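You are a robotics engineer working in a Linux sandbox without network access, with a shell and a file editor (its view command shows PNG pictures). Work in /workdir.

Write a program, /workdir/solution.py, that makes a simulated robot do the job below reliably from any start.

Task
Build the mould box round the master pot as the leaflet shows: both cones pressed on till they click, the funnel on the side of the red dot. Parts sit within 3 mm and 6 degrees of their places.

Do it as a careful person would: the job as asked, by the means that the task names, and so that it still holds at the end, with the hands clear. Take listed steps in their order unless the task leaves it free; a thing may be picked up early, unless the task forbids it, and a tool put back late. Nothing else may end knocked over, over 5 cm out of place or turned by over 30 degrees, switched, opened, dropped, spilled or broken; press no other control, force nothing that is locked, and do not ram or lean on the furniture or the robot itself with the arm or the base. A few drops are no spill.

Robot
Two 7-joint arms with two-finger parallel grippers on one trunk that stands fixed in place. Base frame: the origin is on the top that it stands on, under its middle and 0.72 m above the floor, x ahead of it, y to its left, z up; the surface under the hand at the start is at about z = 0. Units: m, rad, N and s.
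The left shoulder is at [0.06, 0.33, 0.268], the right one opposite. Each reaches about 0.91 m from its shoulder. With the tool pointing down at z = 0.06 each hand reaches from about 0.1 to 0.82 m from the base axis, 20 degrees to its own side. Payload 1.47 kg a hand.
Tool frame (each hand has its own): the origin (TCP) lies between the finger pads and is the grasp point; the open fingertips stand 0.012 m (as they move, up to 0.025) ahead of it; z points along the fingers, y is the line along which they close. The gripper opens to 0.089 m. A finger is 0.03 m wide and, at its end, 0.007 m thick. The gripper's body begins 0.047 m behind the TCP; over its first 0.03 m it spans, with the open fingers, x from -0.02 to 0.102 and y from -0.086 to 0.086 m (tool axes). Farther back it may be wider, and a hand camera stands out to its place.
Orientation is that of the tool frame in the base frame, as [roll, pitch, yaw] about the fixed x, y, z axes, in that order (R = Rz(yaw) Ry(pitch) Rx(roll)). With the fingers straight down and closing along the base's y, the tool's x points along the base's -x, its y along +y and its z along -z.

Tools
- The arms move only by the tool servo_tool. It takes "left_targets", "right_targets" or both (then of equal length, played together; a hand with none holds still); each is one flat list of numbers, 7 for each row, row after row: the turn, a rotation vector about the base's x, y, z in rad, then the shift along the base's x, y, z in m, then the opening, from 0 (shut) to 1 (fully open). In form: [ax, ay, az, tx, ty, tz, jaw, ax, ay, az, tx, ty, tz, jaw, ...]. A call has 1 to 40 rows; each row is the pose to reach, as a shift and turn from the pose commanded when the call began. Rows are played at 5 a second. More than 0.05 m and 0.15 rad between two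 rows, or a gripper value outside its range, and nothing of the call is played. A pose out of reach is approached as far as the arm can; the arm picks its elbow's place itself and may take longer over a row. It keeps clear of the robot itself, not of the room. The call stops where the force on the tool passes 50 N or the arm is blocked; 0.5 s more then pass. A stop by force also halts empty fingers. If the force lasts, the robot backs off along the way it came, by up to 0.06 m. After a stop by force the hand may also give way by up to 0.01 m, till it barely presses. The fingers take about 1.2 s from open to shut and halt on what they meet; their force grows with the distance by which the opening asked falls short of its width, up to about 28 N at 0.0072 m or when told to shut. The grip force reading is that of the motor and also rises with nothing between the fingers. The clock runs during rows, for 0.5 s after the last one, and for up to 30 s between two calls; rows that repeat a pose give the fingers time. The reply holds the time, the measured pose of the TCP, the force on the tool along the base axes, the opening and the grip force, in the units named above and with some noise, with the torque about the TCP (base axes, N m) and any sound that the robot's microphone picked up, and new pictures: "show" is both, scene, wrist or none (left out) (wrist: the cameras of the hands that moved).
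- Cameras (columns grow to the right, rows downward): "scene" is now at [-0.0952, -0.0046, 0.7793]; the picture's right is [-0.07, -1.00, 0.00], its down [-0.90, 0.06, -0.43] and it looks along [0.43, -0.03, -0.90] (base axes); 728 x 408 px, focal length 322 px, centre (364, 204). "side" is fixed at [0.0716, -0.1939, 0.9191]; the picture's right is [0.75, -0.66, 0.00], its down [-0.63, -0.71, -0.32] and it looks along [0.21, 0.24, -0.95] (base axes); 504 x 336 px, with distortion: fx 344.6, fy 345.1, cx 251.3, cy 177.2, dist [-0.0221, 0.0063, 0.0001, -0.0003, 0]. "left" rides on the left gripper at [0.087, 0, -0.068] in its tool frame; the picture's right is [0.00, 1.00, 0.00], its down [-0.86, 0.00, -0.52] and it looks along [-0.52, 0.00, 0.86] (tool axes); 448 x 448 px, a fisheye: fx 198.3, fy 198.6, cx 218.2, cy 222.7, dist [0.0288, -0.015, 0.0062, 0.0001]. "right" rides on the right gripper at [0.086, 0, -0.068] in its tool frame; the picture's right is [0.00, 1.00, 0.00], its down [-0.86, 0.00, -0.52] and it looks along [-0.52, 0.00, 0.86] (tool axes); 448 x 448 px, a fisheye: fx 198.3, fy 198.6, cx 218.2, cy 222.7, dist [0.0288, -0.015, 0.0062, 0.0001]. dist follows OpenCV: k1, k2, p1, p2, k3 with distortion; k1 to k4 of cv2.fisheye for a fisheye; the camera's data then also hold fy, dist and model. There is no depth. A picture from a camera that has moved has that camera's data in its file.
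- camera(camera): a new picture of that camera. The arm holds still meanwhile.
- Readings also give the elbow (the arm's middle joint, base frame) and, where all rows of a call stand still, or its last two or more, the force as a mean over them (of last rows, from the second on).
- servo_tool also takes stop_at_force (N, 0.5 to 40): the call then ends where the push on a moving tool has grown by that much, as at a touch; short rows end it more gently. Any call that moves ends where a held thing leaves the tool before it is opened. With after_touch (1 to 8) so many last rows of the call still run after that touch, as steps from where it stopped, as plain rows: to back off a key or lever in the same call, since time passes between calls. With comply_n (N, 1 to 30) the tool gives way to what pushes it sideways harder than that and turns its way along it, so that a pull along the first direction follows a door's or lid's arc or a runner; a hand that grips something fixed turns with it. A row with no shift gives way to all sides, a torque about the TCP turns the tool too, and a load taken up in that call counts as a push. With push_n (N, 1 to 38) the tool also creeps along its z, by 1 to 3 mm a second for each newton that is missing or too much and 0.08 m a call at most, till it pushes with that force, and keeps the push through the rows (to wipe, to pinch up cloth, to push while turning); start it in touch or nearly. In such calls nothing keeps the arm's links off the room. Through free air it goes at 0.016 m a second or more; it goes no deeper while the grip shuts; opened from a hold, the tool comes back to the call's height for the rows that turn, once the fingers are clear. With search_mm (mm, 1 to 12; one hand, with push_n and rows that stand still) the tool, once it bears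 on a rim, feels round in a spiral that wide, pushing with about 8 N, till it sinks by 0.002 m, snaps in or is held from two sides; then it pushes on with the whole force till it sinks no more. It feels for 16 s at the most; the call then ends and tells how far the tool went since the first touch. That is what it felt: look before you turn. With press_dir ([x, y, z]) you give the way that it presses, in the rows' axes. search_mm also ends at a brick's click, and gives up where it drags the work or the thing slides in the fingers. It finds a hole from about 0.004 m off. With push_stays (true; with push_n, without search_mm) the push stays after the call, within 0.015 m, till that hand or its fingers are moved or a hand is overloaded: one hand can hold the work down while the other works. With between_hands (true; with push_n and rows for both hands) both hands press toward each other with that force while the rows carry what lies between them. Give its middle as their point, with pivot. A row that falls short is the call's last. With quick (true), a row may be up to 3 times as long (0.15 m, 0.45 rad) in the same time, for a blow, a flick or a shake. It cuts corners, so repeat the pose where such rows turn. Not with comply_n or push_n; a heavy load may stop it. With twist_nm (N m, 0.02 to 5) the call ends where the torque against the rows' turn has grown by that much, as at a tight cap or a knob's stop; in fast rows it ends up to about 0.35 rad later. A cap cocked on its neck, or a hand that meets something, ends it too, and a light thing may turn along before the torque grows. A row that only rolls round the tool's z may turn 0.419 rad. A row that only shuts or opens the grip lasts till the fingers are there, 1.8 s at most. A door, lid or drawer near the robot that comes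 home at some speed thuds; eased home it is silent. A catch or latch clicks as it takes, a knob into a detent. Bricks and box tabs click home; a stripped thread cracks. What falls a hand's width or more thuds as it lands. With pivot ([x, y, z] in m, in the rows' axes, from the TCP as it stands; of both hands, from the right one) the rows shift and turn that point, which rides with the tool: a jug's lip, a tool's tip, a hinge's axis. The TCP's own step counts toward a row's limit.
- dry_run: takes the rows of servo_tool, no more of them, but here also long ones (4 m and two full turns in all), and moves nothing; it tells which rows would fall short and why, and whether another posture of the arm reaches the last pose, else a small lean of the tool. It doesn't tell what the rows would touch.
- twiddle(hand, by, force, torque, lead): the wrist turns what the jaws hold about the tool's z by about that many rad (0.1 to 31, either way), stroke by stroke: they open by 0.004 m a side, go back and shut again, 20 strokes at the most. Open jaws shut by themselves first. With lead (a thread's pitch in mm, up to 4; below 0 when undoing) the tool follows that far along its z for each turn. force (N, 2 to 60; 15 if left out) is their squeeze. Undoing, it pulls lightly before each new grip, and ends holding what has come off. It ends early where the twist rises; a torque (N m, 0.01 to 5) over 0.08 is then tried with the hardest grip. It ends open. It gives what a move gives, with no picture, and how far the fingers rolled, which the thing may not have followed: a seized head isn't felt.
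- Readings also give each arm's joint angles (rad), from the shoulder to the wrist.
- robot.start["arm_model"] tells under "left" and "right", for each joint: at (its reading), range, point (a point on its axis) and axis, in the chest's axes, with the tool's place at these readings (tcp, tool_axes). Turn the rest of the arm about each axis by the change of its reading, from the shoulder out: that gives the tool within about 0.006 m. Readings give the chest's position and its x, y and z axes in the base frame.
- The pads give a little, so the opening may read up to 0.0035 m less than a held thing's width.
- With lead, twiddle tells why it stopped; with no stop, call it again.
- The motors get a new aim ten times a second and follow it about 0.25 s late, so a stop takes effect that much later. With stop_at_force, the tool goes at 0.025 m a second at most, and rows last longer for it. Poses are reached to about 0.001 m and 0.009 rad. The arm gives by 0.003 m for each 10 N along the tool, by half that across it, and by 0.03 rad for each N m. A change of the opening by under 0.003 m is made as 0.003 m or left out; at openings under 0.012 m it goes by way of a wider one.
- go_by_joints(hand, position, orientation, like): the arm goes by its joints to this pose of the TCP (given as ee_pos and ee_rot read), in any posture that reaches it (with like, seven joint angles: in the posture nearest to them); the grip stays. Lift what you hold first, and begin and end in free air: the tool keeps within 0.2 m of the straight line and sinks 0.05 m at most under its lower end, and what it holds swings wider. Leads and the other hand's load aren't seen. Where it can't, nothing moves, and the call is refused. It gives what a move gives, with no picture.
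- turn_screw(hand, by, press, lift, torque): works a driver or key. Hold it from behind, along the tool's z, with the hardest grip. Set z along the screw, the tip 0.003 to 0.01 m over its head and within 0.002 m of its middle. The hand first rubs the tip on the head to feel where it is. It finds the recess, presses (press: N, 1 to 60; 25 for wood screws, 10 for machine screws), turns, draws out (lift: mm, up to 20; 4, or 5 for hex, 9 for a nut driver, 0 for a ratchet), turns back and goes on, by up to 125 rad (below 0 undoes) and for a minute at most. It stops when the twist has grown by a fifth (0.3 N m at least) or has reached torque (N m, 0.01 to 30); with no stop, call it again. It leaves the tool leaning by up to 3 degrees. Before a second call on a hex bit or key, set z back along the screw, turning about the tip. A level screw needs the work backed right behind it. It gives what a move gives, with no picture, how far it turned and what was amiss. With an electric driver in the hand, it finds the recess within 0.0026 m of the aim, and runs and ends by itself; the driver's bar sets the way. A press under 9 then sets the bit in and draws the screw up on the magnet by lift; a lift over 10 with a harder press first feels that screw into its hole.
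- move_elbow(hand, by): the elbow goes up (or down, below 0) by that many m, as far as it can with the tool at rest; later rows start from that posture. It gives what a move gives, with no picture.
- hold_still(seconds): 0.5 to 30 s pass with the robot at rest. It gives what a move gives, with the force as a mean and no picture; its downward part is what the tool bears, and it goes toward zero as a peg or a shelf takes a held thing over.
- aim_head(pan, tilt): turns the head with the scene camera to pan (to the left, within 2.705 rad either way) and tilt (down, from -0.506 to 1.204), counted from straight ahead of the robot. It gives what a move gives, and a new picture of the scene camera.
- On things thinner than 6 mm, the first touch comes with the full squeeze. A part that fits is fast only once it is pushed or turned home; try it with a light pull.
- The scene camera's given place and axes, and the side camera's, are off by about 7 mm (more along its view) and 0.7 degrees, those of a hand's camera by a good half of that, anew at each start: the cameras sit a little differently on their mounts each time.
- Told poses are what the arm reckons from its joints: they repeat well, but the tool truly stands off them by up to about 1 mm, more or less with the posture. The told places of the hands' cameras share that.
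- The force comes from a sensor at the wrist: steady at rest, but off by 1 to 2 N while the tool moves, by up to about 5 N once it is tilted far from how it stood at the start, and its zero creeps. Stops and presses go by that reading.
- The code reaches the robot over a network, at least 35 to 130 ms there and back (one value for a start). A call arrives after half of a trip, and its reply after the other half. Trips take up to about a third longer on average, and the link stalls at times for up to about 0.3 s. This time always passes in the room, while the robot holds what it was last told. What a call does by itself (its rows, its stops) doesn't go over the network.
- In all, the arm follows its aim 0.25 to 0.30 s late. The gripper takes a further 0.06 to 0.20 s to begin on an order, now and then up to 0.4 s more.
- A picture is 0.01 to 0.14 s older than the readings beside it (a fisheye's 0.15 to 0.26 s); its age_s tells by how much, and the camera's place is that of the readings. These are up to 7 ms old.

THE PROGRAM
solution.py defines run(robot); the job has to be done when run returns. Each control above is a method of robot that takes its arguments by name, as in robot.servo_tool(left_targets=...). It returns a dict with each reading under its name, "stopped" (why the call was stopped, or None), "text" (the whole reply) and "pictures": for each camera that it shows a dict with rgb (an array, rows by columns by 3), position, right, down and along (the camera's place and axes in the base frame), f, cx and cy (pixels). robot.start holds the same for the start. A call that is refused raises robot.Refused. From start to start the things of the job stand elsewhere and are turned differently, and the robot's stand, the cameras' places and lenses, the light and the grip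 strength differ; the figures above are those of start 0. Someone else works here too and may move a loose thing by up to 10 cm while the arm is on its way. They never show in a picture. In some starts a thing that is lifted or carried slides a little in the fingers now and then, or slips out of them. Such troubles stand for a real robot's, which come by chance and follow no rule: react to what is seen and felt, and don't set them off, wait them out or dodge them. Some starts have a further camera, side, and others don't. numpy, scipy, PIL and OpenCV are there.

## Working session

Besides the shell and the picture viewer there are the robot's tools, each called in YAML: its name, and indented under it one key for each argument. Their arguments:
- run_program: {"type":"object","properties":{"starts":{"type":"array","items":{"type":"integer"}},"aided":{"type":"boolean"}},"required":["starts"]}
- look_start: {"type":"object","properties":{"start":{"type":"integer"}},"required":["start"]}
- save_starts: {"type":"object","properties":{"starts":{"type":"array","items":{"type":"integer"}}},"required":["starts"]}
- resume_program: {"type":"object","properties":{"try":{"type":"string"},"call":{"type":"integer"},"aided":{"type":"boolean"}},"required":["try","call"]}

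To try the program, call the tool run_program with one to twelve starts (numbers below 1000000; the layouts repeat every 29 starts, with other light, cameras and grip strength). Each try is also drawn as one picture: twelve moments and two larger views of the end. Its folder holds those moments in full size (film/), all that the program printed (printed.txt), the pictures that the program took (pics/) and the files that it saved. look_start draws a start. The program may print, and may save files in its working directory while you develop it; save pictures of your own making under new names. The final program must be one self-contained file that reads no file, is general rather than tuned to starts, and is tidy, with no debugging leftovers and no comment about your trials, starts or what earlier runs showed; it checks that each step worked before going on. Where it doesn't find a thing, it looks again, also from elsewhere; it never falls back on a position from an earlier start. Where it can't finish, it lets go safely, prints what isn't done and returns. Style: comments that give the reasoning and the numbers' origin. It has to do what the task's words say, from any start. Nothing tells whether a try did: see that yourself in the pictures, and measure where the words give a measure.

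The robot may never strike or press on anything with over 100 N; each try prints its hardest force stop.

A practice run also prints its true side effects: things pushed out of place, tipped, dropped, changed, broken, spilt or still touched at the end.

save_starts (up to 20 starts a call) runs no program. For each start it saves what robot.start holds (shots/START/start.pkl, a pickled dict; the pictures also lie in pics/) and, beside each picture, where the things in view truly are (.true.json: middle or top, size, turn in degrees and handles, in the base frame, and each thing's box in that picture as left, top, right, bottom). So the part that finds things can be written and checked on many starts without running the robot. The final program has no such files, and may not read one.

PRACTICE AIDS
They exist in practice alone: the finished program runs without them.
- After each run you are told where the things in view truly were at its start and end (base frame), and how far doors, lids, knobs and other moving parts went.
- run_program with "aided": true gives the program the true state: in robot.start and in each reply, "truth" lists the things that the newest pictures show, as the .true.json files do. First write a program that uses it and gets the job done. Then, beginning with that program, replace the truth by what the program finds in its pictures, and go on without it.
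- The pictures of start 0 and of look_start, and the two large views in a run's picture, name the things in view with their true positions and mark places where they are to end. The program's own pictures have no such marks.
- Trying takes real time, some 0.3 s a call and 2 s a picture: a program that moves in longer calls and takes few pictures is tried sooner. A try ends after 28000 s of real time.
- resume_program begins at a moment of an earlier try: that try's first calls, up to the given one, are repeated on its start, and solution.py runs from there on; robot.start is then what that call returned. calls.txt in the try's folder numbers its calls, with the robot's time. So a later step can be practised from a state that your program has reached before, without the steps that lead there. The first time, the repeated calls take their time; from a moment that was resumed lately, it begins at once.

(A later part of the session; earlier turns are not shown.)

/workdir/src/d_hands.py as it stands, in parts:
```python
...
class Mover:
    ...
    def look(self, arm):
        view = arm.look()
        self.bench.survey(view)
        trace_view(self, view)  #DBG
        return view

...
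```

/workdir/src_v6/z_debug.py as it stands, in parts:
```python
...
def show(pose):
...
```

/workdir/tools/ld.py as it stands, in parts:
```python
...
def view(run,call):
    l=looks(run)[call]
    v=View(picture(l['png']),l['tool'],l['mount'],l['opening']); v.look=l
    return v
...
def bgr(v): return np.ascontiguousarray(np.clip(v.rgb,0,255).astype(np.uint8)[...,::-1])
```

View /workdir/view/a.png

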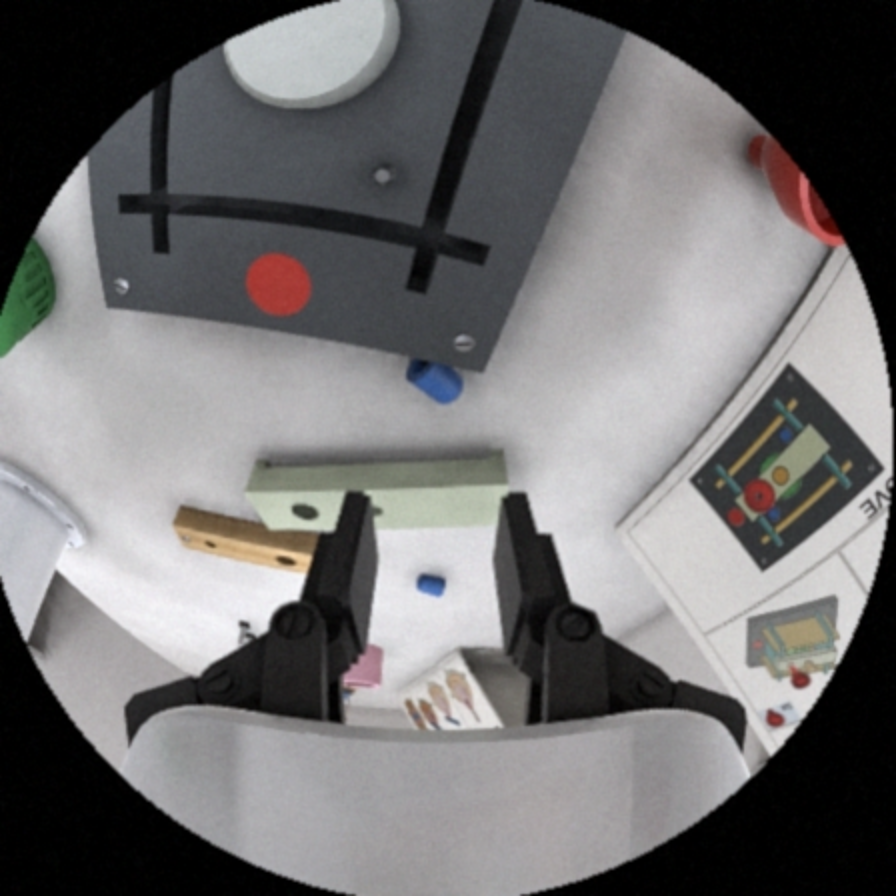

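```bash
cd /workdir && cat > /tmp/v.py <<'EOF'
import sys; sys.path[:0]=['/workdir','/workdir/tools']
from ld import *
ims=[]
for c in (231,234):
    v=view('047_start131',c); ims.append(cv2.resize(bgr(v),None,fx=1.6,fy=1.6))
    print(show(v.tool), v.look['png'])
    import json,os
    p=v.look['png'][:-4]+'.true.json'
    if os.path.exists(p): print(open(p).read()[:1500])
cv2.imwrite('/workdir/view/a.png',np.hstack(ims))
EOF
python3 /tmp/v.py; awk '/^\[(29[5-9]|3[0-9][0-9]|4[0-4][0-9]) /' runs/047_start131/log.txt | grep -vE "fit plate|map |dry" | cut -c1-170 | head -70
```

```text
[333  70 123] h89 t20 /workdir/runs/047_start131/pics/268_right.png
[332  70 123] h89 t20 /workdir/runs/047_start131/pics/271_right.png
[295 445s]    fit found: x [ 0.8 -0.5  0.7 15.6 -0.7 -7.1] swell -0.4 merit 0.80 n 110
[302 454s] gripped 84.1 of 84; off [0.5 0.6 0.6] F [ 0.1 -0.2  0. ]
[303 455s]    route vias 1 rows 41 top 0.240
[308 468s] meeting [330   0 240] x[0.5  0.87 0.  ] z[-0.61  0.35 -0.71] [280 -10 259] x[-0.5  -0.86  0.  ] z[ 0.61 -0.36 -0.71]
[313 478s]    fit handed: x [  0.2   0.3   0.5 -12.7  -1.1   4.6] swell -0.4 merit 0.64 n 213
[320 488s] gripped 5.9 of 6; off [-0.2 -0.5 -0.1] F [-0.1  0.2  0. ]
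[325 496s] park right [ 0.246 -0.621 -0.175  2.292 -0.103  1.466  0.11 ]
[326 499s]    route vias 0 rows 15 top 0.259
[330 504s]    fit held: x [-0.4 -0.2 -0.2  5.6 -0.7  4.6 -0. ] swell -0.3 merit 0.66 n 110
[333 506s]    fit held: x [-0.2 -0.2 -0.2  3.6 -0.3  4.9 -0. ] swell -0.3 merit 0.63 n 108
[337 511s] DEPTH LONG_WALL 3 N [ 0.4 -0.7  2. ]
[346 519s]    fit seated: x [-0.5  1.3  0.3 10.6  5.   2.9] swell -0.1 merit 0.72 n 182
[346 519s]    foot [-0.5  1.1  0.7 -0.5  1.5 -0. ] 2
[346 519s] CHECKPOINT built4 real 602s
[346 519s] ===== the second long wall
[346 519s]    312 picks
[348 519s] plan left pick [208 255  85] h-90 t-30 open 22 place [242  40  85] h-90 t-30 refused 0
[351 524s]    fit found: x [ 0.7 -0.7  0.  -0.2  0.8  2.3] swell -0.1 merit 0.71 n 109
[358 534s] gripped 5.9 of 6; off [ 0.  -0.1  0.1] F [-0.2  0.1 -0.1]
[359 535s]    route vias 0 rows 10 top 0.150
[363 539s]    fit held: x [ 0.9  0.2  1.3 -1.5  0.9 -0.6  0. ] swell 0.2 merit 0.54 n 103
[366 542s]    fit held: x [ 0.6  0.3  1.8 -3.5  2.9 -1.6  0. ] swell 0.3 merit 0.57 n 108
[370 546s] DEPTH LONG_WALL 3 N [-0.7 -0.6  9.5]
[371 547s] DEPTH LONG_WALL 10 N [-0.2 -0.5  9.5]
[371 547s] CAUGHT LONG_WALL [-0.2 -0.5  9.5]
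[374 549s]    fit held: x [ 0.4 -0.   2.1 -1.5  2.2  3.3  0. ] swell 0.2 merit 0.53 n 108
[378 553s] DEPTH LONG_WALL 3 N [ 0.3 -0.2  9.5]
[379 554s] DEPTH LONG_WALL 10 N [ 0.4 -0.8  9.7]
[379 554s] CAUGHT LONG_WALL [ 0.4 -2.3  9.7]
[382 556s]    fit SLID: x [-0.9 -0.3  0.3  0.6  2.3  6.8  3.2] swell 0.0 merit 0.59 n 104
[382 556s]    fit held: x [-0.9 -0.3  0.3  0.6  2.3  6.8  3.2] swell 0.0 merit 0.59 n 104
[386 560s] DEPTH LONG_WALL 3 N [0.2 0.7 6.7]
[387 562s] DEPTH LONG_WALL 10 N [0.4 0.5 6.2]
[387 562s] CAUGHT LONG_WALL [0.4 2.  6.2]
[390 564s]    fit held: x [-0.5  0.1  0.7  0.   0.6 -1.4  0. ] swell 0.0 merit 0.60 n 104
[394 568s] DEPTH LONG_WALL 3 N [-0.2  0.8 14.2]
[395 569s] DEPTH LONG_WALL 10 N [ 0.3 -0.8  8.8]
[395 569s] CAUGHT LONG_WALL [-0.9 -0.8  8.8]
[398 571s]    fit SLID: x [ 0.5  0.3 -0.2 -2.9 -1.5 -4.  -3.3] swell -0.0 merit 0.69 n 108
[398 571s]    fit held: x [ 0.5  0.3 -0.2 -2.9 -1.5 -4.  -3.3] swell -0.0 merit 0.69 n 108
[402 575s] DEPTH LONG_WALL 3 N [ 0.9 -0.7 14.4]
[403 576s] DEPTH LONG_WALL 10 N [ 0.5 -1.3 12.3]
[403 576s] CAUGHT LONG_WALL [ 1.7 -1.2 12.3]
[404 577s] TROUBLE misfit it would not go in
[405 579s]    route vias 0 rows 17 top 0.181
[408 586s] regrip [ 0.3  0.2 -0.2]
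[415 594s] gripped 5.9 of 6; off [ 0.6 -0.3  0.8] F [-0.3  0.1  0. ]
[416 595s]    route vias 0 rows 17 top 0.189
[420 600s]    fit held: x [-0.5 -0.  -0.5 -2.3 -0.4  3.2 -0. ] swell -0.1 merit 0.67 n 108
[423 602s]    fit held: x [-0.7 -0.2  0.  -1.2 -0.1  4.3 -0. ] swell 0.0 merit 0.69 n 108
[427 607s] DEPTH LONG_WALL 3 N [ 0.5 -0.5  0.3]
[436 615s]    fit seated: x [-0.8  0.7 -0.4 43.4  5.2  7.9] swell -0.0 merit 0.81 n 170
[436 615s]    foot [-0.8  0.2 -0.  -0.8  1.3 -0.8] 2
[436 615s] CHECKPOINT built5 real 719s
[436 615s] ===== the first short wall
[436 615s]    140 picks
[438 615s] plan left pick [318 315  82] h-90 t0 open 22 place [286  47  82] h-0 t0 refused 0
[441 620s]    fit found: x [ -0.3   0.8  -0.1 -69.4  -1.5   1. ] swell -0.2 merit 0.74 n 66
[448 630s] gripped 5.9 of 6; off [-0.2  0.1 -0.3] F [1.2 0.1 0.2]
[449 632s]    route vias 0 rows 18 top 0.182
```

View /workdir/view/a.png

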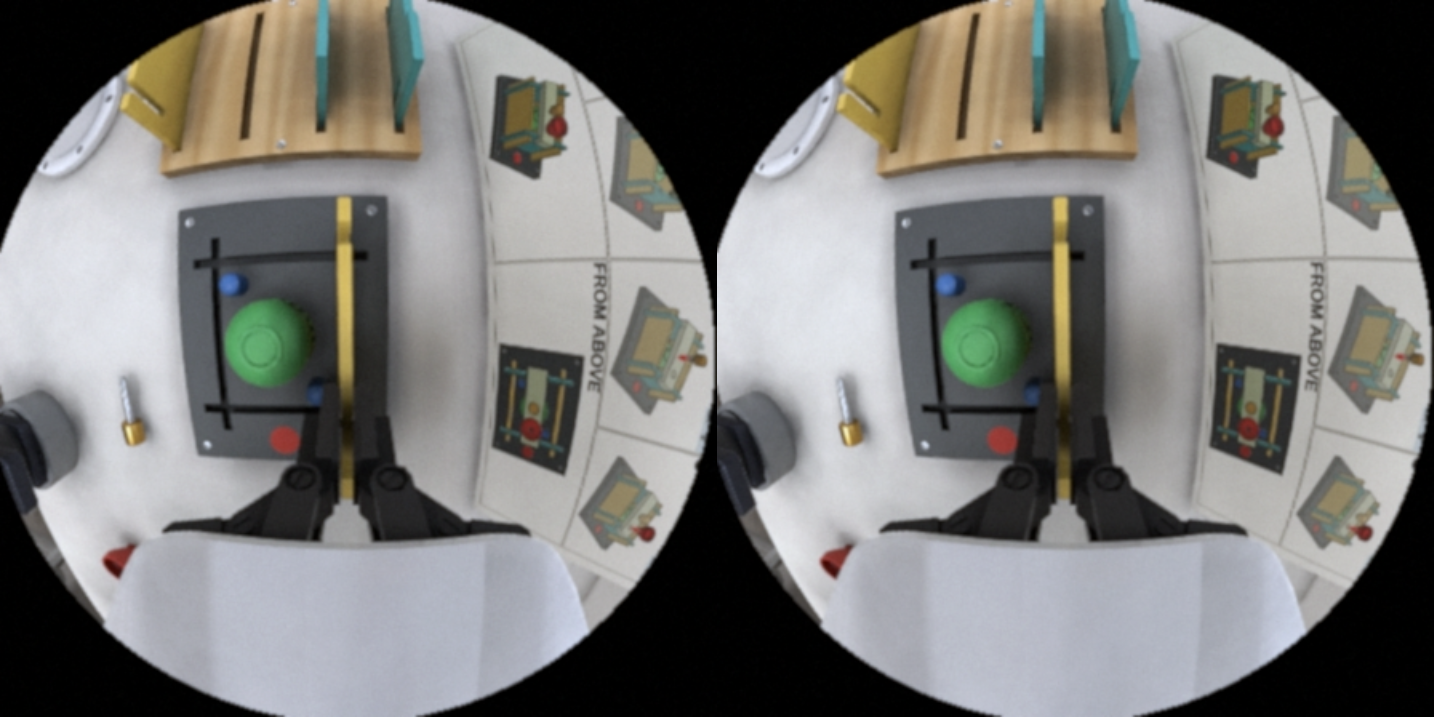

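```bash
cd /workdir && sed -n 1,94p src/a_geometry.py; cat > /tmp/f.py <<'EOF'
import glob,re,numpy as np
for run in ('035','036','043','044','047'):
    for d in sorted(glob.glob(f'runs/{run}_start*')):
        step='';first=False
        for l in open(d+'/log.txt'):
            if '=====' in l: step=l
            m=re.search(r'plan (\w+) .*pick \[(.*?)\].*place \[(.*?)\] h(\S+) t(\S+)',l)
            if m: first=True;pl=(m[1],m[3],m[4],m[5])
            m=re.search(r'fit held: x \[(.*?)\].*merit (\S+)',l)
            if m and first and 'wall' in step:
                x=np.array(m[1].split(),float); first=False
                if abs(x[0])>1.5 or abs(x[2])>1.2 or abs(x[6])>0: print(d[5:],step[step.index('the'):-1],pl,x,m[2])
EOF
python3 /tmp/f.py
```

```text
"""Build the mould box round the master pot, in the leaflet's order.

    cones -> pot -> long walls -> short walls -> bridge -> weight pin -> funnel

The scene camera gives a rough map.  Everything precise comes from the hand cameras:
the known outlines of the parts are fitted to the edges in their pictures.  Just before
a part is put in, the held part and its seat are measured in one and the same picture,
so errors of the arm and of the camera's mount cancel.  The last millimetres are felt.

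Each step is one loop: find the part, look at how it lies, plan a grasp that also suits its
seat, put it in, and see that it sits there.  Whatever goes wrong raises Trouble; the hands
are then emptied and the loop starts over from what the cameras show.

Poses are 4 x 4 matrices.  Lengths are in metres, except outlines and grasps, which are given
in millimetres.  Figures for the robot come from its description and its arm model; the measures
and colours of the parts come from calibrated pictures of the kit.  Costs have no unit: they
only rank choices, and 1 stands for a mild drawback.
"""
import contextlib
import itertools
from collections import namedtuple

import cv2
import numpy as np
from scipy.ndimage import gaussian_filter1d
from scipy.spatial import cKDTree
from scipy.spatial.transform import Rotation

MM = 1e-3
DEG = np.pi / 180
UP = np.array([0.0, 0.0, 1.0])
FINGERS_DOWN = np.diag([1.0, -1, -1, 1])


# --------------------------------------------------------------------------- poses

def frame(shift=(0, 0, 0), turn=(0, 0, 0)):
    """A pose from a shift and a rotation vector."""
    pose = np.eye(4)
    pose[:3, :3] = cv2.Rodrigues(np.array(turn, float))[0]
    pose[:3, 3] = shift
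    return pose


def from_axes(x, y, z, origin):
    return np.vstack([np.column_stack([x, y, z, origin]), (0, 0, 0, 1)])


def spot(x=0.0, y=0.0, z=0.0, yaw=0.0):
    return frame((x, y, z), (0, 0, yaw))


def inverse(pose):
    return np.linalg.inv(pose)


def carry(pose, points):
    return points @ pose[:3, :3].T + pose[:3, 3]


def shifted(pose, shift):
    return frame(shift) @ pose


def raised(pose, height):
    return shifted(pose, UP * height)


def backed(tool, distance):
    """A tool pose drawn back as steeply upward as the plane between its pads allows."""
    return shifted(tool, unit(UP - tool[2, 1] * tool[:3, 1]) * distance)


def turned(pose, turn, about):
    """The pose turned by a rotation vector (base axes) about a point."""
    return frame(about, turn) @ shifted(pose, -np.asarray(about))


def turn_between(start, end):
    return Rotation.from_matrix(end[:3, :3] @ start[:3, :3].T).as_rotvec()


def norm(vector):
    return np.linalg.norm(vector, axis=-1)


def unit(vector):
    return vector / (norm(vector)[..., None] + 1e-12)


def wrap(angle):
    return (angle + np.pi) % (2 * np.pi) - np.pi


035_start72 the first long wall ('right', ' 381 -100   86', '90', '-0') [ 0.  -0.   0.  -4.1 -1.1  4.6  3.8] 0.58
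035_start72 the second long wall ('right', ' 293 -100   86', '90', '-0') [-0.1 -0.3  0.   5.2 -1.5  3.7  3.5] 0.60
035_start76 the second long wall ('left', '193 -10  85', '-90', '-30') [-2.2  0.2  0.6  0.9 -0.4 -1.3  0. ] 0.64
035_start83 the second long wall ('left', '293  32  86', '-90', '-15') [ 0.7  0.3 -2.3  1.  -1.2 -2.1 -0. ] 0.57
036_start87 the first long wall ('right', '381   0  86', '90', '-0') [ 1.6  0.4 -0.6  4.4 -0.9  7.3 -0. ] 0.65
036_start88 the first long wall ('left', '381 200  86', '90', '-0') [ 1.7  0.3 -0.3 -3.2 -0.4 12.  -0. ] 0.58
036_start88 the second long wall ('left', '293 197  86', '-90', '-15') [-1.2 -0.3  0.2 -0.1  2.  10.7  5. ] 0.50
036_start90 the first long wall ('left', '381 100  86', '-90', '0') [-0.4 -0.1  2.6  2.   0.4 -2.1  0. ] 0.71
036_start91 the first long wall ('right', '381  50  86', '90', '-0') [ 0.4  0.2  0.  -2.1 -2.   2.   3.6] 0.65
036_start91 the second short wall ('left', '337 103  82', '0', '0') [ 0.1  0.1  0.  -0.4 -0.2  0.1  6.1] 0.81
036_start94 the first long wall ('right', '331  68  86', '90', '20') [ 0.4  0.1 -1.3  0.5  0.1  3.8 -0. ] 0.58
036_start96 the second long wall ('right', '294   0  86', '90', '-0') [-0.1  0.2  0.   8.6  0.2 -4.6  3.6] 0.74
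036_start96 the first short wall ('right', '338 -53  82', '-0', '-0') [-0.1  0.3  2.7  7.8 -0.3  0.5  0. ] 0.81
036_start96 the second short wall ('right', '338  53  82', '180', '-0') [-0.7  0.5  0.   1.6 -0.4  0.6  4.2] 0.77
043_start102 the first short wall ('left', '287  47  82', '0', '0') [-0.8  0.   2.6  3.8  0.6  4.7  0. ] 0.76
043_start103 the first long wall ('right', '331  50  86', '90', '0') [ 0.   0.3  0.  -0.5 -0.6 -8.7  3.8] 0.68
043_start104 the first short wall ('left', '337  97  82', '0', '0') [  0.1   0.3   0.    2.4  -0.3 -11.3   3.6] 0.76
043_start105 the second long wall ('left', '193 -10  85', '-90', '-30') [-0.2 -0.2  3.9 -2.4  2.4 -1.6  0. ] 0.61
043_start107 the second long wall ('left', '193 -10  85', '-90', '-30') [-1.8  0.7  0.1 -1.1  0.5 -7.4 -0. ] 0.76
043_start107 the first short wall ('left', '237  -3  82', '0', '0') [-0.3  0.4  1.6  2.9 -0.1 -5.4  0. ] 0.81
043_start108 the first long wall ('left', '331 -28  86', '-90', '0') [ 0.5 -0.2  0.   3.5  0.6 -1.1 12.4] 0.56
043_start108 the second long wall ('left', '243 -18  86', '-90', '-15') [ 0.2 -0.1 -1.4  2.7 -0.2  5.3 -0. ] 0.67
043_start110 the second long wall ('left', '193  40  85', '-90', '-30') [ 1.2 -0.2  1.9  3.3 -0.2  3.1  0. ] 0.67
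043_start110 the second short wall ('left', '237 153  82', '0', '0') [-0.3  0.2  0.   1.3 -0.7 -5.   4. ] 0.70
043_start99 the first long wall ('right', '381  49  86', '90', '0') [-0.   0.1  0.  -5.3 -0.7  7.3  3.6] 0.75
043_start99 the second short wall ('left', '338 103  82', '-0', '0') [-0.8 -0.   0.  -7.2  0.4 13.9  3.8] 0.82
044_start111 the first short wall ('left', '338 -53  82', '0', '0') [-0.3  0.6 -0.  -2.3 -0.2 -9.4 -4. ] 0.77
044_start111 the second short wall ('left', '337  53  82', '0', '0') [-0.2  0.1 -0.   5.6 -0.1 -7.1 -3.7] 0.72
044_start115 the first long wall ('left', '381 100  86', '-90', '0') [ 0.  -0.2  0.   0.9 -1.2 -1.3  5.4] 0.70
044_start115 the second long wall ('left', '293 100  86', '-90', '0') [ 0.2  0.1  1.6 -7.   0.7 -4.8  0. ] 0.65
044_start115 the second short wall ('left', '337 153  82', '0', '0') [-0.6  0.   1.3 -5.6 -0.4 -0.8  0. ] 0.77
044_start117 the first short wall ('left', '337 147  82', '0', '0') [ 0.2 -0.   0.   2.1 -0.3 10.7  3.3] 0.83
044_start119 the first long wall ('left', '381 100  86', '-90', '0') [-0.6 -0.1  0.  -0.4  0.3 -1.5  5.8] 0.64
044_start122 the first long wall ('left', '382 100  86', '-90', '0') [-0.  -0.7  0.   1.5 -0.1  6.1  4.7] 0.65
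044_start122 the second long wall ('left', '294 100  86', '-90', '0') [-0.4 -0.5  0.  -7.  -0.2  2.6  3.1] 0.67
047_start114 the first short wall ('left', '287  47  82', '0', '0') [  0.1  -0.2   0.    1.    0.1 -10.6   4.7] 0.79
047_start114 the second short wall ('left', '287 153  82', '0', '0') [ 0.2 -0.2  0.   0.2 -0.5 -1.5  3.4] 0.81
047_start124 the second long wall ('left', '243  40  85', '-90', '-30') [ 1.8  0.3 -1.9 -1.3 -1.4 -7.9 -0. ] 0.61
047_start129 the first short wall ('right', ' 337 -103   82', '-0', '0') [-0.2  0.2  0.   7.  -0.7  4.8  5.5] 0.73
047_start131 the first long wall ('right', '330  68  86', '90', '20') [-4.5 -0.9  2.6  0.8 -0.2 -7.8  0. ] 0.59
047_start131 the second long wall ('left', '242  40  85', '-90', '-30') [ 0.9  0.2  1.3 -1.5  0.9 -0.6  0. ] 0.54
047_start85 the second long wall ('left', '243  40  85', '-90', '-30') [-2.8 -0.   0.4 -0.6  0.6  0.7  0. ] 0.69
```

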